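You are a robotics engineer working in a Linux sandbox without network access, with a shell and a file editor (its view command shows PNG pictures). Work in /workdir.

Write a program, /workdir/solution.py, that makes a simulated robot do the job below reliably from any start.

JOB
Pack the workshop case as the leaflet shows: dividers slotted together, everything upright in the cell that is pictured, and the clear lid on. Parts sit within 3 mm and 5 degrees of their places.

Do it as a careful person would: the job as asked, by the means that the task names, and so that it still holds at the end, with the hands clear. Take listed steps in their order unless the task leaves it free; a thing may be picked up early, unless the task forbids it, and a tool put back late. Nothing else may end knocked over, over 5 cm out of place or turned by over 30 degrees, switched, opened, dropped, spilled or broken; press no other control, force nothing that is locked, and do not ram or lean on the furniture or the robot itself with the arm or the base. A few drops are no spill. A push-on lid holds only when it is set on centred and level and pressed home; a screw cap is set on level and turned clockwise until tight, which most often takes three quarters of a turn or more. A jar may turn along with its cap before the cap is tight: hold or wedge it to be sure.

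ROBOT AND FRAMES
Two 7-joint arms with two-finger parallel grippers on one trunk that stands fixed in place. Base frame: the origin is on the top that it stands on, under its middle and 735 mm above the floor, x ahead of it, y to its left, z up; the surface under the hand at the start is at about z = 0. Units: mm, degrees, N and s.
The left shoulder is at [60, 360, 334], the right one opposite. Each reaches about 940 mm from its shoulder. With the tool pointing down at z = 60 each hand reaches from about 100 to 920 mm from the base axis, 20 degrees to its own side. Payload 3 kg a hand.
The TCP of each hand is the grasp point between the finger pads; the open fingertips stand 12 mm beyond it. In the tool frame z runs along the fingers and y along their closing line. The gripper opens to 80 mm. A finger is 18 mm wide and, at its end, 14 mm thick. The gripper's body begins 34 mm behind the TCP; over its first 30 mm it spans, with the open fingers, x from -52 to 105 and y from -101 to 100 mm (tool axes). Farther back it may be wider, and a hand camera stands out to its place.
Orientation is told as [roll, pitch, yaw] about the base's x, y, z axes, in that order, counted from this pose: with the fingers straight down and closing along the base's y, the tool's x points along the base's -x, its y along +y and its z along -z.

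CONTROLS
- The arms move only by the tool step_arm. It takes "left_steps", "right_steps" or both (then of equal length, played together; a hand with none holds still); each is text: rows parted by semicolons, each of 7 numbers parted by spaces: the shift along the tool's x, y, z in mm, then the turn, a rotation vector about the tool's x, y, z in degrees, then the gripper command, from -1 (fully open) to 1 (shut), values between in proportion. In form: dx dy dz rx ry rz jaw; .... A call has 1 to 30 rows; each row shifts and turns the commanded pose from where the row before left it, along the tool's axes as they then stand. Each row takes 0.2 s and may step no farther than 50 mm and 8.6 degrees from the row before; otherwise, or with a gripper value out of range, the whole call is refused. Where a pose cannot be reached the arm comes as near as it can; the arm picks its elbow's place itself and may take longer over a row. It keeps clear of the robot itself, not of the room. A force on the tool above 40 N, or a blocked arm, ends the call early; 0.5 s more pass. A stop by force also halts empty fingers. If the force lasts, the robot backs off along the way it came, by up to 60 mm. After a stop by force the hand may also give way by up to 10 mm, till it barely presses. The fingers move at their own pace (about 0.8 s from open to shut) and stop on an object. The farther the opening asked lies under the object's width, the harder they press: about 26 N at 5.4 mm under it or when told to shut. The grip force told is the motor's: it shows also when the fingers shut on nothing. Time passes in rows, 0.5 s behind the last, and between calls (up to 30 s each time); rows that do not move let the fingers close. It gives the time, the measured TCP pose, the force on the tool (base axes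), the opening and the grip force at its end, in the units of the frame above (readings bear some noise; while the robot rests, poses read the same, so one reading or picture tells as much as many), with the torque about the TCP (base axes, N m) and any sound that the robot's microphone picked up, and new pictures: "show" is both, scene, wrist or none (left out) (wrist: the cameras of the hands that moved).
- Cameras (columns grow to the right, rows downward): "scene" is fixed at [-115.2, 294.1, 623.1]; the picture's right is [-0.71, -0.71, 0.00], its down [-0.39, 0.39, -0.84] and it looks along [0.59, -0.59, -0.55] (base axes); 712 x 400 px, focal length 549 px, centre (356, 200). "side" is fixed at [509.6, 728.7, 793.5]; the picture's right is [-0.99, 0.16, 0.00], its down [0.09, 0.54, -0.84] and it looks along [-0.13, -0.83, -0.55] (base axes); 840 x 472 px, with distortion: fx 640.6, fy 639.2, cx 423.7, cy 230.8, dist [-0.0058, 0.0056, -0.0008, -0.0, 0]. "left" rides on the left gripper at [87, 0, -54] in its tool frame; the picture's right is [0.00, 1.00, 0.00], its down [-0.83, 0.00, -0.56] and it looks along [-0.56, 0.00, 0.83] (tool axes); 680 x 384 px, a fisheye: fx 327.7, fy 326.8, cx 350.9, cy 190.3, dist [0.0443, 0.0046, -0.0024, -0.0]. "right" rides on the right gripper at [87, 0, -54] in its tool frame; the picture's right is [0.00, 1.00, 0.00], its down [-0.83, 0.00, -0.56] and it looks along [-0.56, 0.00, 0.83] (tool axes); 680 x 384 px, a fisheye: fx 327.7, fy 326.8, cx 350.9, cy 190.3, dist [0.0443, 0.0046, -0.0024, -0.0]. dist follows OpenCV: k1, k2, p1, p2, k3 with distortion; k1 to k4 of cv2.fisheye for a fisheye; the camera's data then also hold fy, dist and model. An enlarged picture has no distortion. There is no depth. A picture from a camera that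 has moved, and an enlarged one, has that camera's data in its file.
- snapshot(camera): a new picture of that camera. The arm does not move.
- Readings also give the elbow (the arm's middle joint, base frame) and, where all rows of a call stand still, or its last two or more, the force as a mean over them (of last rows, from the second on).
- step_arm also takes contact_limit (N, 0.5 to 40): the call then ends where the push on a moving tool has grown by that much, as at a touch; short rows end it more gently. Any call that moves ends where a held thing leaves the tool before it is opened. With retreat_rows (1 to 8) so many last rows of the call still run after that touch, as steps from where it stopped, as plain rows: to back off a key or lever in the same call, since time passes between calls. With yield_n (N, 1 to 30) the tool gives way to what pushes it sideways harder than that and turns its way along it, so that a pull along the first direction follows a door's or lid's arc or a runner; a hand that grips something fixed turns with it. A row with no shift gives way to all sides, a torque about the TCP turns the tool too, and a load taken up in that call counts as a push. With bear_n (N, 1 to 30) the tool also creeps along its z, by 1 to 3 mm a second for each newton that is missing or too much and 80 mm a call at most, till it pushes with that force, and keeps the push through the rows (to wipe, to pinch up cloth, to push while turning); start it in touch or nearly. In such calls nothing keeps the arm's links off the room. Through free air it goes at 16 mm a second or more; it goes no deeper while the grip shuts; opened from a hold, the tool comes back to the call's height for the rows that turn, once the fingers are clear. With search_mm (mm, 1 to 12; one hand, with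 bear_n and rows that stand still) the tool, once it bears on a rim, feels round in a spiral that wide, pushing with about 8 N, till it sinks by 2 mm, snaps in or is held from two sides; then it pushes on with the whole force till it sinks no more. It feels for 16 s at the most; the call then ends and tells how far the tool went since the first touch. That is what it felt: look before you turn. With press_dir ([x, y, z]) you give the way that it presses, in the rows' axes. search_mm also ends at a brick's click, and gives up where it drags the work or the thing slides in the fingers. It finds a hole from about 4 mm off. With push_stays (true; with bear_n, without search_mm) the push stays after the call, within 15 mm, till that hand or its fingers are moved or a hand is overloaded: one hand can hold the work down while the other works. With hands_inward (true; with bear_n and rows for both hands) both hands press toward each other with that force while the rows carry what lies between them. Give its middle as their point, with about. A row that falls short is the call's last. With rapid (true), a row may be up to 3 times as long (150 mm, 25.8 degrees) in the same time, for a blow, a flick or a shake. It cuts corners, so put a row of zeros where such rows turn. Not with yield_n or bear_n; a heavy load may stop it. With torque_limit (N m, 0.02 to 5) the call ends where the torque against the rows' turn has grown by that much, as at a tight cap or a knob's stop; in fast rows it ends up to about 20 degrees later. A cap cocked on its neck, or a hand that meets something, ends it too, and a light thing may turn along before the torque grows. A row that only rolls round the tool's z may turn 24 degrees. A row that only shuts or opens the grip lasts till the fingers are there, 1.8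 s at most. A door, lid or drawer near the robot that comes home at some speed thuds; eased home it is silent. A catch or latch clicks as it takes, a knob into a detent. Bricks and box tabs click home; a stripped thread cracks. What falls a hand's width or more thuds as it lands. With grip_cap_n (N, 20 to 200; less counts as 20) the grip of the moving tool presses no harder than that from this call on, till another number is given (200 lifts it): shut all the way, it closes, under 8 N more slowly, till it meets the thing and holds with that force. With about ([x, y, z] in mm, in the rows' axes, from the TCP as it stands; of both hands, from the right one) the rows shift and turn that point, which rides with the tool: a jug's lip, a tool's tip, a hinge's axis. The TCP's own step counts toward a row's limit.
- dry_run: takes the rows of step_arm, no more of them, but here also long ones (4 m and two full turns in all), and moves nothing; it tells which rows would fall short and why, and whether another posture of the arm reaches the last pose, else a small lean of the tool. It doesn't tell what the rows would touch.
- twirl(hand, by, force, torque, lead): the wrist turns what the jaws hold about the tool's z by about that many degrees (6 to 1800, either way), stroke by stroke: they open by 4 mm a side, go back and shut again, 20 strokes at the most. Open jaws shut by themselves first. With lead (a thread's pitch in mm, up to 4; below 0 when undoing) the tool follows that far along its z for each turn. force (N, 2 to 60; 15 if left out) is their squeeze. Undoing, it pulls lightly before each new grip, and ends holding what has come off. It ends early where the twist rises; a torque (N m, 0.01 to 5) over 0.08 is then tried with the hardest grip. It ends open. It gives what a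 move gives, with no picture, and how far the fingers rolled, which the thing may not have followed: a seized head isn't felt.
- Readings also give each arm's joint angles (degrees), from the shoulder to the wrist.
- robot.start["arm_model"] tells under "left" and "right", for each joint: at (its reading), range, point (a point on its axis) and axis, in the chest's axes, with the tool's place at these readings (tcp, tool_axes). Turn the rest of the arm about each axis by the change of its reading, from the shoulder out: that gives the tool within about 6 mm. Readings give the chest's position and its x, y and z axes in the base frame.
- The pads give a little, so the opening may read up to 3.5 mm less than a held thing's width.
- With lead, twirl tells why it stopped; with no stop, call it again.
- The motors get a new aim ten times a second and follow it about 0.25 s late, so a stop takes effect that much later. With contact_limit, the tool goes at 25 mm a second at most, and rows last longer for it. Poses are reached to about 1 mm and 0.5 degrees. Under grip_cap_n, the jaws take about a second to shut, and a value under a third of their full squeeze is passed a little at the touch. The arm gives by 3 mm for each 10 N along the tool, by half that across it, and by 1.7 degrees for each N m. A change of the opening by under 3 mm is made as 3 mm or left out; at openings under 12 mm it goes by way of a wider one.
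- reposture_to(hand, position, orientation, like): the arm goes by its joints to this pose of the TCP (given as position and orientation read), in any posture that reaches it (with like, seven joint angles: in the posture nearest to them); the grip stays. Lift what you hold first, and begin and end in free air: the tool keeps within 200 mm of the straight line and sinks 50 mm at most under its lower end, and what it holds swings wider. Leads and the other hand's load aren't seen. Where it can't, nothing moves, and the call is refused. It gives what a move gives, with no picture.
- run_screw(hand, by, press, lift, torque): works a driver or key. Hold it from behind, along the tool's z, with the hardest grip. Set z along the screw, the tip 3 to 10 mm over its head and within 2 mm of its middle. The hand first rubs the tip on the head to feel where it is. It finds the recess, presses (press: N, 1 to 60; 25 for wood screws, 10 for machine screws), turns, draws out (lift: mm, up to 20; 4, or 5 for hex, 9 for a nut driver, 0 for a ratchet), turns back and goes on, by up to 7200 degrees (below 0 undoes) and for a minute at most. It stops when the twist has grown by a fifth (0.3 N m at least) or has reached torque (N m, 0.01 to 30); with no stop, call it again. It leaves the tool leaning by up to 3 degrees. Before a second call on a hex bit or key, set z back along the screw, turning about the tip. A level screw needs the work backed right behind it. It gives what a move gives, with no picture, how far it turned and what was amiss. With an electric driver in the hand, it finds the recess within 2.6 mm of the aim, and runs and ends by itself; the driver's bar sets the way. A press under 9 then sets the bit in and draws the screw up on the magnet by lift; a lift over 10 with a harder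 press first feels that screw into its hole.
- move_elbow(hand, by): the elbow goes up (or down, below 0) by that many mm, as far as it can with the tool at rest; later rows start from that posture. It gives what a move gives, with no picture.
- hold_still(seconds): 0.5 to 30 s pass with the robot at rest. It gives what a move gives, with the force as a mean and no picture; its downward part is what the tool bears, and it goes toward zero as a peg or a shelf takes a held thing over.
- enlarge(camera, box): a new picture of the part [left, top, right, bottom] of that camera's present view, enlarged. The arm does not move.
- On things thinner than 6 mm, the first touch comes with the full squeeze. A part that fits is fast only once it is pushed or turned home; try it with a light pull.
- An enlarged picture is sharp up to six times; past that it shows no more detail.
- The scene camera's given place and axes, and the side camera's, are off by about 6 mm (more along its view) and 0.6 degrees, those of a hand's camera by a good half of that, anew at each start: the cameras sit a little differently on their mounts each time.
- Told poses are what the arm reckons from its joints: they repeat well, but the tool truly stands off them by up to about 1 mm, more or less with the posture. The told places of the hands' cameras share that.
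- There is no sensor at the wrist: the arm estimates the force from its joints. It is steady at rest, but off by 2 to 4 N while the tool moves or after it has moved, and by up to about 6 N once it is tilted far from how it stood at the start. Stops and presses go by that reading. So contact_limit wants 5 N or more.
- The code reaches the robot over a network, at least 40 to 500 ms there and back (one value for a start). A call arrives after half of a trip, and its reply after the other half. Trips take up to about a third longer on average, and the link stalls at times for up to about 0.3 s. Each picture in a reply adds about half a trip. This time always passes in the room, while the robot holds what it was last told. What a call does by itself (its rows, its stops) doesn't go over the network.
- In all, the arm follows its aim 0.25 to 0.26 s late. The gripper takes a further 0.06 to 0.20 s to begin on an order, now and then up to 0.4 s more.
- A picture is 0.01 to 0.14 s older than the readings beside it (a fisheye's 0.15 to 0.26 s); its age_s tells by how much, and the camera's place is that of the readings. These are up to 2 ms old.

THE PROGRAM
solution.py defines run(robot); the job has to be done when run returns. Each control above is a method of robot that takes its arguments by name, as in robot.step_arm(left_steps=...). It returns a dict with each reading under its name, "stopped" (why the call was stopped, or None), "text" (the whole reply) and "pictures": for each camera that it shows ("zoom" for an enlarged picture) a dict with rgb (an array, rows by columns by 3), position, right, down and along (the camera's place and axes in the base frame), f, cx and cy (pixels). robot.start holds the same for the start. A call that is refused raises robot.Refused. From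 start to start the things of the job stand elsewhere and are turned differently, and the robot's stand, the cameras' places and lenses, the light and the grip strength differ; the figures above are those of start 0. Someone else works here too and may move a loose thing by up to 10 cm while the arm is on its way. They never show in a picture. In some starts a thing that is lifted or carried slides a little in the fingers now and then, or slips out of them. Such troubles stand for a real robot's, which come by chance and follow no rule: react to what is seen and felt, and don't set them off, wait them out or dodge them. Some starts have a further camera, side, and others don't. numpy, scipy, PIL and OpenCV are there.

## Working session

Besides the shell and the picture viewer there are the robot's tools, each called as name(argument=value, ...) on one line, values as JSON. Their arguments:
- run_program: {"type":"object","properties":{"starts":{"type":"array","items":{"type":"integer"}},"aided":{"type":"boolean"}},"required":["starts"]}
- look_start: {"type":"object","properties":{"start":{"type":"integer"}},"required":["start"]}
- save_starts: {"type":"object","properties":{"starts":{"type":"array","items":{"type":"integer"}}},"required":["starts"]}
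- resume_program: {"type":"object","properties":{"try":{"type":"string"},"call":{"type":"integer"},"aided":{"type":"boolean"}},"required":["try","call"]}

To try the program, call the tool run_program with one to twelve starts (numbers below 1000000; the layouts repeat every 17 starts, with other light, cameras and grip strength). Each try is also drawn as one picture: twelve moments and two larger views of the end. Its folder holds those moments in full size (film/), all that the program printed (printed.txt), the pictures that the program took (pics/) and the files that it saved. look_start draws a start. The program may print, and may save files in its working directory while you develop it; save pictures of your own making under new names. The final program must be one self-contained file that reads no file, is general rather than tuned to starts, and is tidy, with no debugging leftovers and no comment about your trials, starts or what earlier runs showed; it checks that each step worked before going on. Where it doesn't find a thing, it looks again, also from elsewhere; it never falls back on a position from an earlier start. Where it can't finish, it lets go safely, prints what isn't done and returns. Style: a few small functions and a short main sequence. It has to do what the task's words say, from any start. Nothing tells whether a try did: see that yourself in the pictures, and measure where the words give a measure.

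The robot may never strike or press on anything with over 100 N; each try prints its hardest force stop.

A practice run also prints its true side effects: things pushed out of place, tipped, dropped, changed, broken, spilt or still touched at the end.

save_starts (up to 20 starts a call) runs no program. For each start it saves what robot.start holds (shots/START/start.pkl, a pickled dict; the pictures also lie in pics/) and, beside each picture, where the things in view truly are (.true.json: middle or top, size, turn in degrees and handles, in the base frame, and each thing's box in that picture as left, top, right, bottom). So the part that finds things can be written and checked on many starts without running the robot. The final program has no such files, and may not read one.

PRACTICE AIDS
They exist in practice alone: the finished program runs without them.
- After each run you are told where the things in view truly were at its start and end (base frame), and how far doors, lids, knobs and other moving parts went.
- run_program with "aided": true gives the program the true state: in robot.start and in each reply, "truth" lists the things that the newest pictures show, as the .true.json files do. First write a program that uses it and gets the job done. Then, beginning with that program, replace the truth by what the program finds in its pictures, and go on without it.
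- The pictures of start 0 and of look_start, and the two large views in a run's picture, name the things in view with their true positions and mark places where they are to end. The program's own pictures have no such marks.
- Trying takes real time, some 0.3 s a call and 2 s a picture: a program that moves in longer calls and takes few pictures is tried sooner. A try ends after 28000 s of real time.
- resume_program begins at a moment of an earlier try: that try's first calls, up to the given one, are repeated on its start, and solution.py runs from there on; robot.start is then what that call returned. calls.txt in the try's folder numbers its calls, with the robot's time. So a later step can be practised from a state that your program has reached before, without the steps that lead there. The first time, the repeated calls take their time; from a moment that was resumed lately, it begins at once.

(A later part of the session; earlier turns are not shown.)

```bash
cd /workdir && ls && wc -l src/*.py && cat mk.sh && cat v/fs.py && cat v/jumps.py
```

```text
__pycache__
body.py
cs.py
d1.py
drops.py
ed.py
fitdev.py
h1.py
h10.py
h11.py
h12.py
h13.py
h14.py
h2.py
h3.py
h4.py
h5.py
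h6.py
h7.py
h8.py
h9.py
he0.npy
k2.py
kin.py
la.sh
lg.sh
lib.py
lq.sh
m1.py
m2.py
m3.py
m4.py
m5.py
m6.py
m7.py
mc.py
mcc.py
mk.sh
mont.py
ortho.py
ov.py
pics
refit.py
runs
shots
sizes.py
slips.py
solution.py
src
src_v1
src_v2
src_v3
src_v4
src_v5
src_v6
src_v7
src_v8
st1.py
start0
strip.py
summ.py
t1.py
t2.py
t3.py
t4.py
tb.sh
tort.sh
v
  300 src/1_things.py
  247 src/2_vision.py
  174 src/3_arm.py
  104 src/4_plan.py
  664 src/5_job.py
   82 src/9_debug.py
 1571 total
#!/bin/bash
cd /workdir
if [ "$1" = final ]; then cat src/[1-5]_*.py | grep -v "^ *note(" > solution.py; else cat src/[1-5]_*.py src/9_debug.py > solution.py; fi
python3 -m py_compile solution.py; wc -l solution.py
import pickle,sys
C=pickle.load(open(f'runs/{sys.argv[1]}/calls.pkl','rb'))
for i in range(int(sys.argv[2]),int(sys.argv[3])+1):
    n,k,r=C[i-1]
    if n!='step_arm': continue
    rows=k.get('right_steps','').split(';')
    print(i,len(rows),rows[0],'|',r['right_position'],r['right_orientation'],'F',r['right_wrist_force'],'T',r['right_ft_torque'],'J',r['right_joint angles'],'gap',r['right_finger_gap'])
    if r.get('stopped'): print('     ',r['text'][:0],[l for l in r['text'].split('\n') if 'force' in l.lower() and 'stop' in l.lower()][:1], [l[:200] for l in r['text'].split('\n') if any(w in l for w in ('touch','lean','struck','sound','short'))])
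import glob, pickle, sys, re, numpy as np
def things(r):
    t = r.get('truth'); return (t['things'] if isinstance(t, dict) else t) if t else None
for d in sorted(sum((glob.glob(f'runs/{p}_*') for p in sys.argv[1:]), [])):
    try: calls = pickle.load(open(d + '/calls.pkl', 'rb'))
    except Exception: continue
    acts = [(int(m[2]), m[1] + ' ' + m[3][:22]) for m in re.finditer(r'^(\w+) \[call (\d+) t \d+\] ?(.*)', open(d + '/log.txt').read(), re.M)]
    last, case = {}, None
    for i, (n, k, r) in enumerate(calls, 1):
        if n not in ('enlarge', 'snapshot') or not things(r): continue
        for t in things(r):
            if t['name'] == 'workshop case': case = t
        if not case: continue
        a = np.radians(case['yaw']); R = np.array([[np.cos(a), np.sin(a)], [-np.sin(a), np.cos(a)]])
        moved = []
        for t in things(r):
            if not re.search('cube|tub|roll|timer', t['name']): continue
            p = np.array(t['centre'][:2]); q = R @ (p - case['centre'][:2])
            inside = abs(q[0]) < 100 and abs(q[1]) < 40 and t['foot_top_z'][0] < (38 if 'green st' in t['name'] else 16)
            if t['name'] in last and inside:
                j, p0, c0, t0 = last[t['name']]
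                dp = p - p0 - (np.array(case['centre'][:2]) - c0)
                if (np.hypot(*dp) > 2.3 and np.hypot(*(p - p0)) > 2.3) or abs(t['yaw'] - t0['yaw']) > 5 or abs(t['tilt'] - t0['tilt']) > 3:
                    act = [s for c, s in acts if c < i][-1]
                    if not (act.startswith('rub') and t['name'].split()[0] in act):
                        moved.append('%s %s yaw %+.0f tilt %d (%d..%d) %s' % (t['name'][:10], dp, t['yaw'] - t0['yaw'], t['tilt'], j, i, act))
            if inside: last[t['name']] = (i, p, np.array(case['centre'][:2]), t)
            else: last.pop(t['name'], None)
        for m in moved: print(d[5:], m)
    print(d[5:], 'calls', len(calls), 'truth' if case else 'no truth') if case else None
```

```bash
cd /workdir && cat src/5_job.py
```

```text
# ---------------------------------------------------------------- what is where

def apart(thing, a, b):
    """How far the thing lies from itself in the two poses: sideways and in height."""
    gaps = apply(a, thing.corners()) - apply(b, thing.corners())
    sideways = norm((a - b)[:2, 3]) if thing.round else norm(gaps[:, :2], axis=1).max()
    return sideways, np.abs(gaps[:, 2]).max()


def find(views, thing, others=(), slack=STANDING, lifts=(0,)):
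    """Find the thing anywhere over the board, standing on it or lifted by so much; None if it is not there."""
    pose, score = max((search(views, thing, (350, -370), (210, 320), BOARD + thing.size[2] + lift, None, others)
                       for lift in lifts), key=itemgetter(1))
    view = min(views, key=lambda v: norm(v.camera[:2, 3] - pose[:2, 3]) - 1000 * v.share(thing, pose))
    pose, support = fit(view, thing, pose, slack)
    return pose if score + support > .7 and score > .25 else None


def refind(view, thing, span, slack=STANDING, lifts=(0,), least=.4):
    """Measure the thing within span of where it is expected; None if it is not there."""
    pose, support = fit(view, thing, thing.pose, slack)
    if support < .8:
        *middle, top, _, _, yaw = figures(thing.pose)
        yaws = yaw + min(3, 180 / norm(thing.size[:2])) * np.arange(-span // 4, span // 4 + 1)
        start, score = max((search([view], thing, middle, span, top + lift, [yaw] if thing.round else yaws)
                            for lift in lifts), key=itemgetter(1))
        if score > .35:
            pose, support = max((pose, support), fit(view, thing, start, slack), key=itemgetter(1))
    return pose if support > least else None


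class Scene:
    held = None

    def __init__(self):
        self.case, self.parts, self.leaflet, self.room = make_case(), make_parts(), make_leaflet(), make_room()
        self.lid, self.packed, self.area, self.wood = self.parts[-1], [], None, None

    def obstacles(self, *but):
        return [thing for thing in (self.room, self.leaflet, self.case, *self.parts)
                if thing.pose is not None and thing not in (self.held, *but)]

    def loose(self):
        return [part for part in self.parts if part not in (self.held, *self.packed)]

    def locate(self, thing, pose):
        """Note where a thing is. The case has its front toward the robot, and takes its contents along."""
        if pose is None:
            raise Trouble(f'the {thing.name} is not where it was looked for')
        if thing is self.case:
            pose = pose if pose[0, 1] > 0 else pose @ frame(yaw=180)
            for part in self.packed:
                part.pose = pose @ inv(thing.pose) @ part.pose
        thing.pose = pose

    def take_stock(self, view):
        """Note how far the things are spread at the start, where the dividers' racks are, and the wood's colour."""
        corners = np.vstack([apply(part.pose, part.corners()) for part in self.parts])[:, :2]
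        self.area = np.array([corners.min(0), corners.max(0)])
        self.room.blocks += [(*(part.pose @ frame(end * part.size[0]))[:2, 3], 16, 18, BOARD + 8, 0, 0)
                             for part in self.parts if part.thin for end in (-.32, .32)]
        self.wood = view.wood(self.case.pose)

    def lookalikes(self, part):
        """Boxes round what could be mistaken for the part."""
        def colour(thing):
            return thing.tint if thing.coloured else thing.thin

        boxes = [other.box(other.pose) for other in self.parts if other is not part and colour(other) == colour(part)]
        boxes.append((self.leaflet.pose @ frame(-12, lean=20) @ frame(z=150), (0, 900, 300)))
        for side in (-1, 1) if part.thin else ():
            boxes += [(self.case.pose @ frame(y=side * 57.5), (233, 5, 0)),
                      (self.case.pose @ frame(side * 113.5), (5, 121, 0))]
        return [(pose, np.add(size, 4)) for pose, size in boxes]

    def greys(self, part):
        """Boxes round what looks grey or white behind the part: the top all round the board, and the clear lid."""
        middle, size = self.area.mean(0), np.ptp(self.area, axis=0) + 30
        boxes = [(frame(*middle + size * way, BOARD), (*size, 1)) for way in product((-1, 0, 1), repeat=2) if any(way)]
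        return boxes + [(self.lid.pose @ frame(z=-40), (241, 129, 33))] * (part is not self.lid)

    def hunt_for(self, part, views):
        """Note where a part that has gone astray most likely lies, with any side up. Returns whether it is seen."""
        maps = [evidence(view, part, self.wood, self.lookalikes(part), self.greys(part)) for view in views]
        pose, score, side = max(((*hunt(views, maps, side, self.area), side) for side in (part, part.flat) if side),
                                key=itemgetter(1))
        x, y, z, roll, lean, yaw = figures(pose)
        tilt, lift = (10, 10) if part is self.lid else (7, 2.5)    # as much as that is taken for none
        if abs(roll) < tilt and abs(lean) < (2 if part.thin else tilt):
            pose = frame(x, y, z if z > BOARD + side.size[2] + lift else BOARD + side.size[2], yaw=yaw)
        note('hunt', part.name, figures(pose), score, side is part, tr(part, pose))
        part.pose = pose @ inv(side.shift)
        return score > .21

    def case_seen(self, view):
        """The case and its contents as one thing, without the edges that are hidden in this view."""
        case, edges, coloured = copy(self.case), [self.case.edges], [False] * len(self.case.edges)
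        for part in self.packed:
            own = part.edges[part.edges[:, 4] != 0] if part.thin else part.edges
            pose = inv(self.case.pose) @ part.pose
            edges.append(np.c_[apply(pose, own[:, :3]), own[:, 3:] @ pose[:3, :3].T].round(2))
            coloured += [not part.thin] * len(own)
        boxes = [part.box(raised(part.pose, -1)) for part in self.packed if not part.thin]
        clear = view.past(boxes, apply(case.pose, np.vstack(edges)[:, :3]))
        case.edges, case.coloured = np.vstack(edges)[clear], np.array(coloured)[clear]
        case.pose = frame(*case.pose[:2, 3], BOARD + case.size[2], yaw=figures(case.pose)[5])
        case.tint = brightness if boxes else WOOD
        return case

    def has_room(self, thing, pose, margin):
        """Whether the thing could stand there with this margin all round."""
        x, y = (np.linspace(-half, half, int(half)) for half in np.divide(thing.size[:2], 2) + margin)
        ground = apply(pose, np.dstack(np.meshgrid(x, y, 0)).reshape(-1, 3))
        covers = (depth_inside(block, other.pose, ground)
                  for other in self.obstacles(thing.whole, *self.packed) for block in other.blocks)
        return not any(np.any((inside > -1) & (top > BOARD + 1)) for inside, top in covers)

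    def free_spots(self, part):
        """Where on the board the part could stand with room around it, the nearest spots first."""
        low, high = self.area
        spots = sorted(product(*map(np.arange, low + 2, high, (12, 12))), key=lambda s: norm(s - part.pose[:2, 3]))
        for spot, yaw in product(spots, figures(self.case.pose)[5] + np.arange(0, part.symmetry, 90)):
            pose = frame(*spot, BOARD + part.size[2], yaw=yaw)
            corners = apply(pose, part.corners())[:, :2]
            if np.all((corners > low) & (corners < high)) and self.has_room(part, pose, 11 if part.whole.small else 3):
                yield pose


# ---------------------------------------------------------------- fitting parts in

def slot_in(arm, seat):
    """Set a divider on the rim beside its grooves, sweep it across them end by end, and press it home."""
    def goal(along, across, lift):
        return seat @ frame(along, across, lift) @ inv(arm.grip)

    def height():
        return (inv(seat) @ arm.pose @ arm.grip)[2, 3]

    arm.go(goal(0, -4, CASE_DEPTH + 4))
    if not arm.move(goal(0, -4, CASE_DEPTH - 5), step=1, contact_limit=6):
        return False
    rim = height()
    note('rim', figures(inv(seat) @ arm.pose @ arm.grip))
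    corners = [(1.2, -2.5), (1.2, 2.5), (-1.2, 2.5), (-1.2, -2.5)] * 2
    arm.move(*[goal(*corner, rim - 1 - (k + 1) // 2) for k, corner in enumerate(corners)],
             goal(0, 0, rim - 6), step=1)
    for _ in range(2):
        arm.move(goal(0, 0, rim - CASE_DEPTH - 4), step=2.5, contact_limit=8)
        stop = height()
        note('sunk', rim - stop)
        if rim - stop > CASE_DEPTH - 2.5:
            return True
        arm.move(*[goal(x, y / 2, stop - 1 - k / 2) for k, (x, y) in enumerate(corners)], goal(0, 0, stop), step=1)
    return False


def level(arm, case, place):
    """Press a divider that has swung in the fingers on the wall that runs along it, so that it is level again."""
    wall = place.copy()
    wall[:2, 3] = (0, 57.5) if arm.load.size[0] > 200 else (np.copysign(113.5, place[0, 3]), 0)
    wall = raised(case @ wall, CASE_DEPTH)
    arm.go(raised(wall, 25) @ inv(arm.grip))
    if arm.move(raised(wall, -12) @ inv(arm.grip), step=2, contact_limit=26):
        x, y, _, _, _, yaw = figures(arm.pose @ arm.grip)
        arm.grip = inv(arm.pose) @ frame(x, y, wall[2, 3], yaw=yaw)
    arm.go(raised(arm.pose, 30))


def lower_in(arm, seat, drop):
    """Lower a part to its seat, or as near to it as the fingers get; wiggle it if it meets an edge."""
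    for wiggle in (1.5, 0):
        arm.move(raised(seat, drop or -3) @ inv(arm.grip), step=3, contact_limit=6)
        note('left', figures(inv(seat) @ arm.pose @ arm.grip), drop)
        if (arm.pose @ arm.grip - seat)[2, 3] < drop + 3:
            return True
        if wiggle:
            corners = wiggle * np.array([(1, 1), (-1, 1), (-1, -1), (1, -1), (1, 1), (0, 0)])
            arm.move(*[frame(x, y, -1.5) @ arm.pose for x, y in corners], step=1)
    return False


# ---------------------------------------------------------------- the job

class Job(Scene):
    def __init__(self, robot):
        super().__init__()
        self.right = Arm(robot, 'right', (60, -360, 334), (-135, 135), frame(420, -540, 450), (420, -380, 230),
                         ((0, 16), (-55, 36), (55, 36)), frame(425, -130, 260, roll=70))
        self.left = Arm(robot, 'left', (60, 360, 334), (-275, 55), frame(400, 250, 360, yaw=-90), (400, -150, 230),
                        ((-90, 4), (-180, 8), (-260, 28)), frame(425, -130, 260, roll=20, yaw=180))
        self.refused, self.surveys, self.setbacks = robot.Refused, 0, 0

    @property
    def holder(self):
        return next((arm for arm in (self.left, self.right) if arm.load), None)

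    @property
    def held(self):
        return self.holder and self.holder.load.whole

    def use(self, arm):
        """Get the other arm out of the way."""
        other = self.left if arm is self.right else self.right
        if norm((other.pose - other.rest)[:3, 3]) > 10:
            other.travel(other.rest, self.obstacles())
            if other is self.left and abs(other.joints[2]) > 60:
                other.straighten()

    def prepare(self, arm):
        self.use(arm)
        if not arm.calibrated:
            self.calibrate(arm)

    def overview(self, ys=(-540, -370, -200)):
        """Pictures of the board from above, each time from a slightly different place."""
        self.use(self.right)
        x, shift = ((425, 0), (455, 35), (405, -35))[self.surveys % 3]
        views = []
        for y in np.add(ys, shift):
            self.right.travel(frame(x, y, 310, lean=28) @ DOWN, self.obstacles())
            views.append(self.right.look(np.array([(110, y - 230, 40), (590, y + 230, 40)])))
        return views

    def survey(self):
        """Look the whole board over and note where everything is. Returns the views."""
        self.surveys += 1
        if not self.right.calibrated:
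            self.locate(self.case, find(self.overview([-370]), self.case, (), ROUGHLY, (-6, 0, 6)))
            self.calibrate(self.right)
        views = self.overview()
        if self.leaflet.pose is None:
            self.leaflet.pose = search(views, self.leaflet, (550, -370), 80, 0, np.arange(-15, 15, .5))[0]
        self.locate(self.case, refind(views[1], self.case_seen(views[1]), 110))
        found = [self.case]
        for part in self.loose():
            pose = None if part.astray else find(views, part, found)
            part.astray = pose is None and self.area is not None
            if not part.astray:
                self.locate(part, pose)
                found.append(part)
        if self.area is None:
            self.take_stock(views[1])
        return views

    def look_round(self, part):
        """Pictures of the part from four sides."""
        arm, views, middle = self.right, [], part.box(part.pose)[0][:3, 3]
        half = min(part.size[0] / 2, 80) + 30
        for dx, dy in ((0, -150), (-100, 0), (0, 150), (100, 0)):
            pose = frame(middle[0] + dx, middle[1] + dy, 270, lean=32 + dx / 7) @ DOWN @ frame(*-arm.eye[:3, 3])
            arm.travel(arm.nearest_clear(pose, self.obstacles()), self.obstacles())
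            views.append(arm.look(middle + half * np.array(list(product((-1, 1), (-1, 1), (0,))))))
        return views

    def settle(self, part, pose, tolerance=3.3):
        """Note where a part that is let go has come to rest; if that is its place, it is packed."""
        self.locate(part, pose)
        seat = self.case.pose @ part.place
        x, y, _, _, _, yaw = figures(inv(seat) @ pose)
        level_pose, turn = seat @ frame(x, y, yaw=yaw), (yaw + part.symmetry / 2) % part.symmetry - part.symmetry / 2
        note('result', np.array([x, y, turn, apart(part, pose, level_pose)[1]]))
        if (np.hypot(x, y) < tolerance and (part.round or abs(turn) < 6) and apart(part, pose, level_pose)[1] < 6
                and not self.plan_rub(part)):
            part.pose = seat if part.thin else level_pose
            self.packed.append(part)

    def track_down(self, part):
        """Find out how a part lies that has gone astray: it may be in its place, or stand on the board."""
        self.hunt_for(part, self.survey())
        views = self.look_round(part)
        if not self.hunt_for(part, views):
            raise Trouble(f'the {part.name} is nowhere to be seen')
        if part.symmetry == 360 and slant(part.pose) < 1:    # only its outline tells which way it faces
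            part.pose = search(views, part, part.pose[:2, 3], 2, part.pose[2, 3])[0]
        x, y, top, _, _, yaw = figures(part.pose)
        standing = frame(x, y, BOARD + part.size[2], yaw=yaw)
        if slant(part.pose) < 1 and top < standing[2, 3] + 5 and self.has_room(part, standing, -3 * (not part.thin)):
            part.pose, part.astray = standing, False
        elif part is not self.lid:    # the lid has to be pressed home
            self.settle(part, part.pose, tolerance=5)

    def find_case(self, arm):
        """Measure the case from close by; returns the view and how far the case has moved."""
        view, expected = arm.look(apply(self.case.pose, self.case.corners())), self.case.pose
< truncated lines 287-376 >
...se @ take.grip, 50), self.obstacles())
        taker.grasp(divider, pose, take.grip)
        giver.load = None
        giver.set_gap(44)
        giver.go(giver.pose @ frame(z=-60))

    def sight(self, arm):
        """Measure how the held part sits in the fingers, and where the case is. Returns whether that worked."""
        part = copy(arm.load)
        outline = apply(arm.grip, part.corners(8))
        outline[:, 0] = np.maximum(outline[:, 0], -40)
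        view = arm.look(apply(arm.pose, outline), at_load=True)
        part.pose = arm.pose @ arm.grip
        pose = refind(view, part, 12, HELD if part.small else HELD_LEVEL, (0,) if part.thin else (0, -4, -8))
        if pose is not None:
            arm.grip = inv(arm.pose) @ pose
        if self.find_case(arm)[1] > 6:
            raise Trouble('the case has been moved')
        return pose is not None

    def put_in(self, arm, turn, drop):
        """Bring the held part over its place, aim it from two heights, and fit it in."""
        part = arm.load
        place = part.place @ turn
        entry = max(part.size[2] - place[2, 3], drop)

        def goal(lift):
            return raised(self.case.pose @ place, lift) @ inv(arm.grip)

        def fits(bias):
            for lift in (8, 4):
                if not self.sight(arm):
                    return False
                arm.go(goal(entry + lift))
            seat = self.case.pose @ place
            if part.thin:
                return slot_in(arm, seat @ frame(bias))
            drop = drop_heights(part, seat, inv(arm.grip), self.obstacles())
            return drop < entry + 4 and lower_in(arm, seat, drop)

        self.use(arm)
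        arm.travel(goal(entry + 30), self.obstacles())
        if part is self.lid and not self.ready_for_lid(arm):
            return self.set_down(arm, [part.pose])
        for bias in (0, 1, -1, 1.8, -1.8) if part.thin else (0, 0, 0):
            if part.thin and (bias or part.astray):
                level(arm, self.case.pose, place)
            arm.go(goal(entry + 30))
            if fits(bias):
                return self.let_go_in_case(arm)
            arm.go(raised(arm.pose, (goal(entry + 30) - arm.pose)[2, 3]))
        self.set_down(arm)
        raise Trouble(f'the {part.name} does not go in')

    def ready_for_lid(self, arm):
        """Look through the lid whether the upper roll, which its cell hardly holds, still lies flat."""
        roll, view = self.parts[-2], self.find_case(arm)[0]
        pose = refind(view, roll, 4, LOOSELY, least=.5)
        if pose is not None and apart(roll, pose, roll.pose)[1] > HANGING:
            self.packed.remove(roll)
            self.settle(roll, pose)
        return roll in self.packed

    def let_go_in_case(self, arm):
        """Let go of the part, the lid after a firm push, and see whether it lies in its place."""
        part = arm.load
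        if part is self.lid:
            arm.move(*[raised(arm.pose, -9)] * 3, arm.pose, step=1.5)
        place = inv(self.case.pose) @ arm.pose @ arm.grip
        place = frame(*part.place[:3, 3], yaw=figures(place)[5])
        part.pose, part.astray = self.case.pose @ place, True
        arm.release()
        view = arm.look(apply(part.pose, part.corners())) if part is self.lid else self.find_case(arm)[0]
        part.pose = self.case.pose @ place
        self.settle(part, refind(view, part, 8, LOOSELY, range(0, 30, 7)))

    def plan(self, part, target=None, moved=None, to=None):
        """A grip that brings the part to the target, or else to its place, if one thing were moved or gone."""
        obstacles, start = self.obstacles(part.whole, moved), part.pose
        if moved is part:
            start = to
        elif to is not None:
            obstacles.append(moved.at(to))
        arms = (self.left, self.right) if part.size[0] > 200 else (self.right, self.left)
        target = self.case.pose @ part.place if target is None else target
        return plan_grip(arms, part, start, target, obstacles, variety=4 * max(self.setbacks - 1, 0))

    def plan_touch(self, part, start, end):
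        """How the fingertips get to the start and from there to the end, to move the part without a grip."""
        point = Thing(part.name, (1, 1, 1), None, None, 360, depths=(0,))
        point.whole, point.small, point.sheet, point.turns = part, False, True, np.arange(0, 360, 90)
        return self.plan(point.at(start), end)

    def plan_rub(self, part):
        """How to get at the top of a round part that is off the middle of its cell or hangs on its edge; or None."""
        off, high = apart(part, part.pose, self.case.pose @ part.place)
        if part.round and (off > 1.9 or high > HANGING) and off < 8 and high < 12 and self.setbacks < 5:
            return self.plan_touch(part, frame(*part.pose[:3, 3]), frame(*part.pose[:3, 3]))

    def rub(self, part, plan):
        """Press the fingertips lightly on a part that lies askew, and slide its foot to the middle of its cell."""
        print(f'the {part.name} lies askew in its cell')
        arm, self.setbacks = plan.arm, self.setbacks + 1
        self.prepare(arm)
        arm.gap = 14
        arm.travel(raised(frame(*part.pose[:3, 3]) @ plan.grip, 50), self.obstacles())
        view, seat = self.find_case(arm)[0], self.case.pose @ part.place
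        hangs = apart(part, part.pose, seat)[1] > HANGING
        self.locate(part, refind(view, part, 8, ASKEW) if hangs else refind(view, part.at(seat), 8))
        way = (seat - part.pose)[:2] @ (0, 0, -part.size[2], 1)
        arm.touch_down(frame(*part.pose[:3, 3]) @ plan.grip)
        note('rub', np.array([*way, slant(part.pose)]))
        arm.move(frame(*way * (1 + 1.2 / norm(way)), -1) @ arm.pose, step=.5)    # the part lags behind the hand
        arm.go(raised(arm.pose, 50))
        view, part.pose = self.find_case(arm)[0], self.case.pose @ part.place
        self.settle(part, refind(view, part, 8, LOOSELY))

    def shifts(self, part):
        """Things that can be gripped, each with the spots from which the part is nearer to being packed."""
        movable = [thing for thing in self.loose() if not (thing.thin or thing.astray) and self.plan(thing, thing.pose)]
        movable.sort(key=lambda thing: norm((thing.pose - part.pose)[:2, 3]))
        for target, thing in product((None, part.pose), movable):
            if target is None if thing is part else self.plan(part, target, thing):
                yield thing, (spot for spot in self.free_spots(thing) if self.plan(part, target, thing, spot))
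        for thing in movable:
            if thing is not part and norm((thing.pose - part.pose)[:2, 3]) < 150:
                yield thing, (spot for spot in self.free_spots(thing) if norm((spot - part.pose)[:2, 3]) > 200)

    def make_way(self, part):
        """Shift the part to where it can be gripped better, or a thing that keeps the hand from it."""
        for thing, spots in self.shifts(part):
            for spot in spots:
                plan = self.plan(thing, spot)
                if plan:
                    self.pick(thing, plan)
                    return self.set_down(plan.arm, [spot])
        raise Trouble(f'no grip brings the {part.name} to its place')

    def set_down(self, arm, spots=()):
        """Set the held part down at one of these spots, or else at the nearest free one, or where it was taken."""
        part = arm.load
        for spot in chain(spots, self.free_spots(part), [part.pose]):
            if way := plan_release(arm, spot, self.obstacles()):
                part.pose = spot @ way[0]
                self.use(arm)
                arm.travel(raised(part.pose, 52) @ inv(arm.grip), self.obstacles())
                if arm.touch_down(part.pose @ inv(arm.grip)) > 20:
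                    raise Trouble(f'something is in the way where the {part.name} was to stand')
                return arm.release()
        raise Trouble(f'there is no room to set the {part.name} down')

    def plan_rescue(self, part, ahead=True):
        """How to set a fallen part down upright, or so that it can be righted next: stand-in, grip and spot."""
        def can_be_righted(pose):
            return self.plan_handover(part.at(pose)) if part.thin else self.plan_rescue(part.at(pose), False)

        for stand_in in stand_ins(part):
            upright = slant(stand_in.shift) < 45
            if (upright or ahead) and self.plan(stand_in, stand_in.pose):
                for spot in islice(self.free_spots(stand_in), 0, None, 1 if upright or part.thin else 5):
                    plan = self.plan(stand_in, spot)
                    if plan and (upright or can_be_righted(spot @ inv(stand_in.shift))):
                        return stand_in, plan, spot

    def plan_handover(self, divider):
        """Only on the board does the one notch of a short divider show for sure which edge is its top."""
        sure = divider.size[0] > 200 or divider.pose[2, 3] < BOARD + 8
        return sure and slant(divider.pose) > 50 and plan_handover(
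            (self.left, self.right), divider, self.case.pose @ divider.place, self.obstacles(divider.whole))

    def pushes(self, part):
        """Heading, length and offset of pushes: first those after which a flat divider can be handed over,
        at once or after another push sideways; then random ones."""
        if part.thin and slant(part.pose) > 50:
            x, y, _, _, _, yaw = figures(part.pose @ part.flat.shift)
            moves = product(range(10, 100, 10), range(-60, 61, 20), range(0, 360, 90))
            for length, aside, turn in sorted(moves, key=lambda move: move[0] + 4 * abs(move[1])):
                way = [frame(x, y, BOARD + 3, yaw=yaw + turn) @ frame(a * length, b * aside, yaw=-turn)
                       for a, b in ((.5, 0), (1, 0), (1, .5), (1, 1))]
                if (all(self.has_room(part.flat, pose, margin) for pose, margin in zip(way, (-5, -3, -3, -1)))
                        and self.plan_handover(part.at(way[-1] @ inv(part.flat.shift)))):
                    yield yaw + turn, length + 3, 0
        for heading in DICE.normal(np.degrees(np.arctan2(*-part.pose[1::-1, 2])), 70, 60):
            yield heading, 25, DICE.uniform(-.4, .4) * part.thin

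    def nudge(self, part):
        """Push a part that cannot be gripped, near its top, with the side of the shut fingers."""
        skin = apply(part.pose, surface(part.box(part.pose)[1], part.round)[:, :3])
        level = max(skin[:, 2].max() - 12, skin[:, 2].min(), BOARD)
        skin = skin[skin[:, 2] >= level]
        for heading, length, offset in self.pushes(part):
            aim = frame(*(skin.mean(0) + offset * part.size[0] * part.pose[:3, 0])[:2], level, yaw=heading)
            along, across, _ = apply(inv(aim), skin).T
            start = aim @ frame(along[np.abs(across) < 14].min(initial=0) - 19)
            if plan := self.plan_touch(part, start, start @ frame(length + 5)):
                arm, plan.arm.gap = plan.arm, 0
                self.use(arm)
                arm.travel(raised(start @ plan.grip, 30), self.obstacles())
                if arm.touch_down(start @ plan.grip) < 3:
                    clear = raised(arm.pose, 1.3)
                    arm.move(clear, frame(*start[:3, 0] * (length + 5)) @ clear, step=3, contact_limit=10)
                return arm.go(raised(arm.pose, 50))
        raise Trouble(f'the {part.name} lies where the hands do not get at it')

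    def rescue(self, part):
        """One step that brings a fallen part upright onto the board, or a divider upright into a hand."""
        if DICE.random() < (self.setbacks - 2) / 10:    # the same grip would only fail again
            self.nudge(part)
        elif plan := part.thin and slant(part.pose) <= 50 and self.plan(part):
            self.pick(part, plan)
        elif plans := part.thin and self.plan_handover(part):
            self.hand_over(part, *plans)
        elif move := self.plan_rescue(part):
            stand_in, plan, spot = move
            self.pick(stand_in, plan)
            self.set_down(plan.arm, [spot])
        else:
            self.nudge(part)

    def advance(self, part):
        """One step that brings the part to its place, or at least nearer to it."""
        if draw := self.setbacks < 5 and self.plan_draw():
            self.draw_case(*draw)
        elif arm := self.holder:
            if way := arm.load is part and plan_release(arm, self.case.pose @ part.place, self.obstacles()):
                self.put_in(arm, *way)
            else:
                self.set_down(arm)
        elif plan := self.plan_rub(part):
            self.rub(part, plan)
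        elif part.astray:
            self.track_down(part)
            if part.astray and part not in self.packed and not self.plan_rub(part):
                self.rescue(part)
        elif plan := self.plan(part):
            self.pick(part, plan)
        else:
            self.make_way(part)

    def withdraw(self):
        """Raise both hands clear; one that has lost its load opens first."""
        for arm in (self.left, self.right):
            if arm.load and not arm.holds():
                arm.load.whole.astray, arm.load = True, None
                arm.set_gap(20)
            arm.move(raised(arm.pose, max(140 - arm.pose[2, 3], 0)))

    def pack(self, part):
        """Pack this part, looking everything over anew after each setback. Returns whether it is packed."""
        self.setbacks, unsure = 0, self.area is None
        for _ in range(40):
            if part in self.packed or self.setbacks > 9:
                break
            try:
                if unsure:
                    self.withdraw()
                    self.survey()
                else:
                    self.advance(next(other for other in self.parts if other not in self.packed))
                unsure = False
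            except (Trouble, self.refused) as trouble:
                print(trouble)
                self.setbacks, unsure = self.setbacks + 1, True
        return part in self.packed

    def stand_clear(self):
        """Set down what is still held, if need be right under the hand, and bring both hands to rest."""
        for attempt in range(3):
            try:
                self.withdraw()
                if (arm := self.holder) and attempt:
                    arm.touch_down(raised(arm.pose, BOARD + 16 - arm.pose[2, 3]))
                    arm.release()
                elif arm:
                    self.set_down(arm)
                self.use(self.left)
                return self.use(self.right)
            except (Trouble, self.refused) as trouble:
                print(trouble)


def run(robot):
    job = Job(robot)
    for part in job.parts:
        if not job.pack(part):
            break
    job.stand_clear()
    missing = [part.name for part in job.parts if part not in job.packed]
    print('Not packed: ' + ', '.join(missing) if missing else 'The case is packed and its lid is on.')
```

```bash
cd /workdir && sed -n 283,380p src/5_job.py; cat src/3_arm.py
```

```text
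    def find_case(self, arm):
        """Measure the case from close by; returns the view and how far the case has moved."""
        view, expected = arm.look(apply(self.case.pose, self.case.corners())), self.case.pose
        self.locate(self.case, refind(view, self.case_seen(view), 8, least=.25 if arm.load is self.lid else .4))
        return view, apart(self.case, self.case.pose, expected)[0]

    def calibrate(self, arm):
        """Work out how the hand's camera sits, and its colour cast, from how it sees the case from three sides."""
        seen, wood = [], np.zeros(3)
        for yaw, lean in arm.outlooks:
            pose = frame(*self.case.pose[:3, 3], 0, lean, yaw) @ DOWN
            pose = pose @ frame(*-apply(arm.eye, np.array([[0, 0, 230 + 10 * self.setbacks]]))[0])
            arm.travel(arm.nearest_clear(pose, self.obstacles()), self.obstacles())
            view = arm.look(apply(self.case.pose, self.case.corners(15)))
            pose = refind(view, self.case_seen(view), 20, ROUGHLY, range(-12, 13, 3))
            if pose is None:
                raise Trouble('the case is not where it was')
            seen.append((view.camera, inv(view.camera) @ pose))
            wood += view.wood(pose)

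        def misfit(x):
            case = frame(x[6], x[7], BOARD + self.case.size[2], yaw=x[8])
            errors = [figures(inv(case) @ camera @ frame(*x[:6]) @ pose) for camera, pose in seen]
            return np.r_[(errors / np.repeat((.4, .1), 3)).ravel(), x[:6] / np.repeat((4, .5), 3)]

        result = least_squares(misfit, np.r_[np.zeros(6), figures(pose)[[0, 1, 5]]])
        note('mount', result.x[:6], np.abs(result.fun).max())
        if np.abs(result.fun).max() > 5:
            raise Trouble('the views of the case do not agree')
        arm.mount, arm.balance, arm.calibrated = frame(*result.x[:6]), WOOD_COLOUR * wood.mean() / wood, True
        note('balance', arm.side, arm.balance)

    def case_move(self):
        """The next move, aside or else outward, to where the empty case is in good reach and takes the long divider."""
        case, divider = self.case, self.parts[0]
        moves = np.array(list(product(range(-40, 41, 10), (0, *range(4, 90, 2)), range(-8, 9, 2))))
        moves = moves[np.abs(moves[:, 2]) <= moves[:, 1] / 4]    # it swings round only as it is drawn outward
        costs = np.abs(moves - (0, max(CASE_DISTANCE - case.pose[0, 3], 0), 0)) @ (.3, 1, .5) + 8 * moves.any(1)
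        for aside, out, turn in () if self.packed or divider.astray else moves[costs.argsort()]:
            goal = case.pose @ frame(aside, out, yaw=turn)
            stops = [(case.pose @ frame(aside), 0)] * bool(aside) + [(goal, 4)] * bool(out)
            if (all(self.has_room(case, *stop) for stop in stops)
                    and self.plan(divider, goal @ divider.place, case, goal)):
                return frame(aside) if aside else frame(0, out, yaw=turn)
        return frame()

    def plan_draw(self):
        """The arm that makes the case's next move, its first and last pose and where the case is then; or None."""
        move = self.case_move()
        goal, way = self.case.pose @ move, np.sign(move[:3, 3])
        for arm, lean in product((self.right, self.left), range(0, 53, 4)) if way.any() else ():
            end = goal @ frame(*way * (58.5, 47, 0), yaw=90) @ grip_pose(lean, 0, 8)
            start = frame(*-self.case.pose[:3, :3] @ (move[:3, 3] + 15 * way + (0, 0, 10))) @ end
            if not arm.load and arm.reaches(start) and arm.reaches(end) and headroom(start, 76, self.obstacles()) > 0:
                return arm, start, end, goal

    def draw_case(self, arm, start, end, goal):
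        """Draw the case along gently with the spread fingers inside the wall that leads, anew where it sticks."""
        self.prepare(arm)
        arm.gap = 76
        arm.travel(raised(start, 46), self.obstacles())
        if self.find_case(arm)[1] > 4 or arm.move(start, step=5, contact_limit=7):
            raise Trouble('the fingers do not get into the case')
        for _ in range(8):
            if not arm.move(end, step=3, contact_limit=12):
                break
        free = arm.pose + (start - end) * 8 / norm(start - end)
        arm.go(free, raised(free, 40))
        self.locate(self.case, goal)
        self.find_case(arm)

    def pick(self, part, plan):
        """Grip the part and lift it. One that stands upright is first measured from close by."""
        arm, twist = plan.arm, frame(yaw=plan.twist)
        self.prepare(arm)
        arm.gap = plan.gap
        arm.travel(backed(part.pose @ twist @ plan.grip, 50), self.obstacles())
        if not part.whole.astray:
            expected = part.pose
            self.locate(part, refind(arm.look(apply(part.pose, part.corners(12))), part, 12))
            if apart(part, part.pose, expected)[0] > 5:
                raise Trouble(f'the {part.name} has been moved')
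        arm.grasp(part, part.pose @ twist, plan.grip)
        arm.go(raised(arm.pose, 100 if part.whole.astray else 50))

    def hand_over(self, divider, give, take):
        """Pinch a divider that lies flat by its edges, and pass it to the other hand."""
        giver, taker = give.arm, take.arm
        self.prepare(taker)
        self.pick(divider.flat.at(divider.pose @ divider.flat.shift), give)
        giver.travel(giver.meeting @ inv(giver.grip), self.obstacles())
        pose, taker.gap = giver.pose @ giver.grip @ inv(divider.flat.shift), 24
        taker.travel(backed(pose @ take.grip, 50), self.obstacles())
        taker.grasp(divider, pose, take.grip)
        giver.load = None
        giver.set_gap(44)
        giver.go(giver.pose @ frame(z=-60))


# ---------------------------------------------------------------- arms

def hand_points():
    """Points on the hand in the tool frame: x, y, z, the finger they ride on, the room they need."""
    profile = [*product((-9, 0, 9), (12, 8, 4, 0, -6, -12, -17, -21, -25)), *product((-6, -3, 3, 6), (12,))]
    points = [(x, side * y, z, side, 1.5) for side, (x, z) in product((-1, 1), profile)
              for y in np.linspace(0, np.interp(z, (-25, -6), (26, 14)), 5)]
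    shell = [(side * x, y, z) for side in (-1, 1) for x, z in ((19, -34), (30, -52), (30, -95), (20, -135))
             for y in np.linspace(-101, 101, 15)]
    shell += [(x, y, z) for x, z in ((-52, -45), (-52, -80), (-38, -45), (105, -58), (86, -41), (70, -62))
              for y in (-17, 0, 17)]
    shell += [(46 * np.cos(a), 46 * np.sin(a), z) for a in np.radians(range(0, 360, 45))
              for z in (-110, -170, -230, -280)]
    return np.vstack([points, np.c_[shell, np.tile((0, 4), (len(shell), 1))]])


HAND = hand_points()


def headroom(poses, gap, obstacles, caution=1, tips=12):
    """How far the hand could sink from each of these poses before it comes too near to anything.

    The fingers count only as far as tips beyond the grasp point.
    """
    points = apply(poses, np.minimum(HAND[:, :3], (np.inf, np.inf, tips)) + np.outer(HAND[:, 3], (0, gap / 2, 0)))
    margin, room = HAND[:, 4] * caution, np.full(poses.shape[:-2], np.inf)
    for thing in obstacles:
        for block in thing.blocks:
            inside, top = depth_inside(block, thing.pose, points)
            over = np.where(inside > -margin, points[..., 2] - top - margin * (1 + block[-1]), np.inf)
            room = np.minimum(room, over.min(-1))
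    return room


def rows_between(start, end, jaw, step):
    turn = Rotation.from_matrix(start[:3, :3].T @ end[:3, :3]).as_rotvec(degrees=True)
    shift = start[:3, :3].T @ (end[:3, 3] - start[:3, 3])
    count = max(1, int(np.ceil(max(norm(shift) / step, norm(turn) / 8))))
    back = [Rotation.from_rotvec(-turn * i / count, degrees=True) for i in range(count)]
    return [' '.join(f'{v:.3f}' for v in (*b.apply(shift) / count, *turn / count, jaw)) for b in back]


class Arm:
    def __init__(self, robot, side, shoulder, headings, rest, open_air, outlooks, meeting):
        self.robot, self.side, self.headings, self.outlooks = robot, side, headings, outlooks
        self.shoulder, self.rest, self.open_air = np.array(shoulder), rest @ DOWN, np.array(open_air)
        self.meeting = meeting          # where it holds a divider out to the other hand
        self.gap, self.calibrated = 80, False
        self.mount, self.balance = np.eye(4), np.ones(3)    # what corrects its camera's pose and colours
        self.load = self.grip = None    # the thing held, and its pose in the tool frame
        self.read(robot.start)
        self.lens = robot.start['pictures'][side]
        self.eye = inv(self.pose) @ camera_pose(self.lens)

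    def read(self, reply):
        self.pose = frame(*reply[self.side + '_position'], *reply[self.side + '_orientation']) @ DOWN
        self.opening, self.joints = reply[self.side + '_finger_gap'], reply[self.side + '_joint angles']
        return reply.get('stopped')

    def heading(self, poses):
        """The way the hand leans, counted within the range that its wrist can turn."""
        yaw = np.degrees(np.arctan2(-poses[..., 0, 1], poses[..., 1, 1]))
        middle = np.mean(self.headings)
        return (yaw - middle + 180) % 360 - 180 + middle

    def reaches(self, poses):
        """Whether the wrist can be there: at a distance that the elbow allows, clear of the other shoulder,
        and on the left high enough for the forearm to pass over the workplace next to this one."""
        axis = poses[..., :3, 2]
        wrist = poses[..., :3, 3] - 207 * axis - self.shoulder
        along = np.sum(wrist * axis, -1)
        stretch = np.hypot(along, norm(wrist - along[..., None] * axis, axis=-1) - 88)
        heading = self.heading(poses)
        clear = norm(wrist - (0, -780 * np.sign(self.shoulder[1]), 0), axis=-1) > 242
        clear &= (self.side == 'right') | (wrist[..., 2] + self.shoulder[2] > 175)
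        return clear & (stretch > 218) & (stretch < 695) & (heading > self.headings[0]) & (heading < self.headings[1])

    def move(self, *poses, step=45, **limits):
        """Go straight from pose to pose. Returns why the arm stopped early, or None."""
        poses = self.pose, *poses
        rows = [row for start, end in zip(poses, poses[1:])
                for row in rows_between(start, end, 1 - self.gap / 40, step)]
        for first in range(0, len(rows), 30):
            steps = {self.side + '_steps': ';'.join(rows[first:first + 30])}
            stopped = self.read(self.robot.step_arm(**steps, **limits))
            if stopped:
                return stopped

    def go(self, *poses):
        stopped = self.move(*poses)
        if not stopped and norm((self.pose - poses[-1])[:3, 3]) > 3:    # it was pressing on something at first
            stopped = self.move(poses[-1])
        if self.load and not self.holds():
            raise Trouble(f'the {self.load.name} has left the hand')
        if stopped or norm((self.pose - poses[-1])[:3, 3]) > 6:
            raise Trouble(f'the {self.side} arm did not get where it should: {stopped or "out of reach"}')

    def touch_down(self, goal, further=3):
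        """Sink to the goal and a little further, or until something is met. Returns how far above it the tool is."""
        if not self.move(backed(goal, 8), step=5, contact_limit=7):
            self.move(backed(goal, -further), step=1, contact_limit=7)
        return (self.pose - goal)[2, 3]

    def nearest_clear(self, pose, obstacles):
        """This pose, drawn toward open air until the arm reaches it and touches nothing."""
        for _ in range(60):
            if self.reaches(pose) and headroom(pose, self.opening, obstacles) > 0:
                break
            away = self.open_air - pose[:3, 3]
            pose = frame(*4 * away / (norm(away) + 1e-9)) @ pose
        return pose

    def straighten(self):
        """Bring an elbow that has swung sideways back over the line from the shoulder to the wrist."""
        x, y, z, *angles = figures(self.pose @ DOWN).tolist()
        self.read(self.robot.reposture_to(hand=self.side, position=[x, y, z], orientation=angles,
                                          like=[0, -15, 0, 148, 0, 66, 0]))

    def travel(self, goal, obstacles, height=140):
        """Go up, over and down to the goal; toward the wall, with the elbow upright."""
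        if self.side == 'right' and goal[1, 3] < WALL + 250 and abs(self.joints[2]) > 30:
            self.travel(frame(*self.open_air + DICE.uniform(0, 50, 3), lean=20) @ DOWN, obstacles)
            self.straighten()
        start, end = (np.r_[figures(p @ DOWN)[:5], self.heading(p)] for p in (self.pose, goal))
        start[2], end[2] = max(start[2], height), max(end[2], height)
        count = 2 + int(max(norm((end - start)[:3]) / 44, norm((end - start)[3:]) / 7.5))
        way = [self.nearest_clear(frame(*spot) @ DOWN, obstacles) for spot in np.linspace(start, end, count)]
        self.go(raised(self.pose, np.clip(height - self.pose[2, 3], 0, 45)), *way,
                raised(goal, np.clip(height - goal[2, 3], 0, 25)), goal)

    def set_gap(self, gap):
        self.gap = gap
        self.move(self.pose)
        self.read(self.robot.hold_still(seconds=.5))

    def holds(self):
        return self.opening > .4 * self.load.width

    def grasp(self, thing, pose, grip):
        """Come down on the thing, which has this pose, and close the fingers on it."""
        goal = pose @ grip
        self.go(backed(goal, 45))
        if self.touch_down(goal, 3 * thing.sheet) > (1.8 if thing.sheet else 3):
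            self.go(backed(goal, 45))
            raise Trouble(f'something is in the way of the {thing.name}')
        self.set_gap(0)
        self.load, self.grip = thing, inv(self.pose) @ pose
        self.grip[1, 3] = 0
        if not self.holds():
            raise Trouble(f'the fingers did not close on the {thing.name}')

    def release(self):
        self.set_gap(max(self.load.width + 7, 14))
        self.load = None
        self.go(raised(self.pose, 50))

    def look(self, points, at_load=False):
        """An enlarged picture from the hand's camera that takes in these points."""
        self.read(self.robot.hold_still(seconds=.5))
        local = apply(inv(self.pose @ self.eye), points)
        slopes = np.clip(local[:, :2] / np.maximum(local[:, 2:], 1), -1.6, (1.6, .9))
        half = min(np.ptp(slopes, axis=0).max() * .53 + .1, 1.3)
        x, y = np.clip((slopes.min(0) + slopes.max(0)) / 2, (half - 1.35, -.55), (1.35 - half, .55))
        rays = np.array([(x - half, y), (x, y), (x + half, y)])
        radius = norm(rays, axis=1, keepdims=True) + 1e-9
        u, v = ((self.lens['cx'], self.lens['cy']) + 1.03 * self.lens['f'] * rays * np.arctan(radius) / radius).T
        box = [int(u[0]), int(v[1] - 5), int(u[2]), int(v[1] + 5)]
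        hand = [(self.pose @ frame(z=-64), (42, 202, 60))]
        hand += [(self.pose @ frame(0, side * (self.opening / 2 + 10), -11), (18, 19, 46)) for side in (-1, 1)]
        if self.load and not at_load:
            hand.append(self.load.box(self.pose @ self.grip))
        return View(self.robot.enlarge(camera=self.side, box=box)['pictures']['zoom'], self.mount, self.balance, hand)
```

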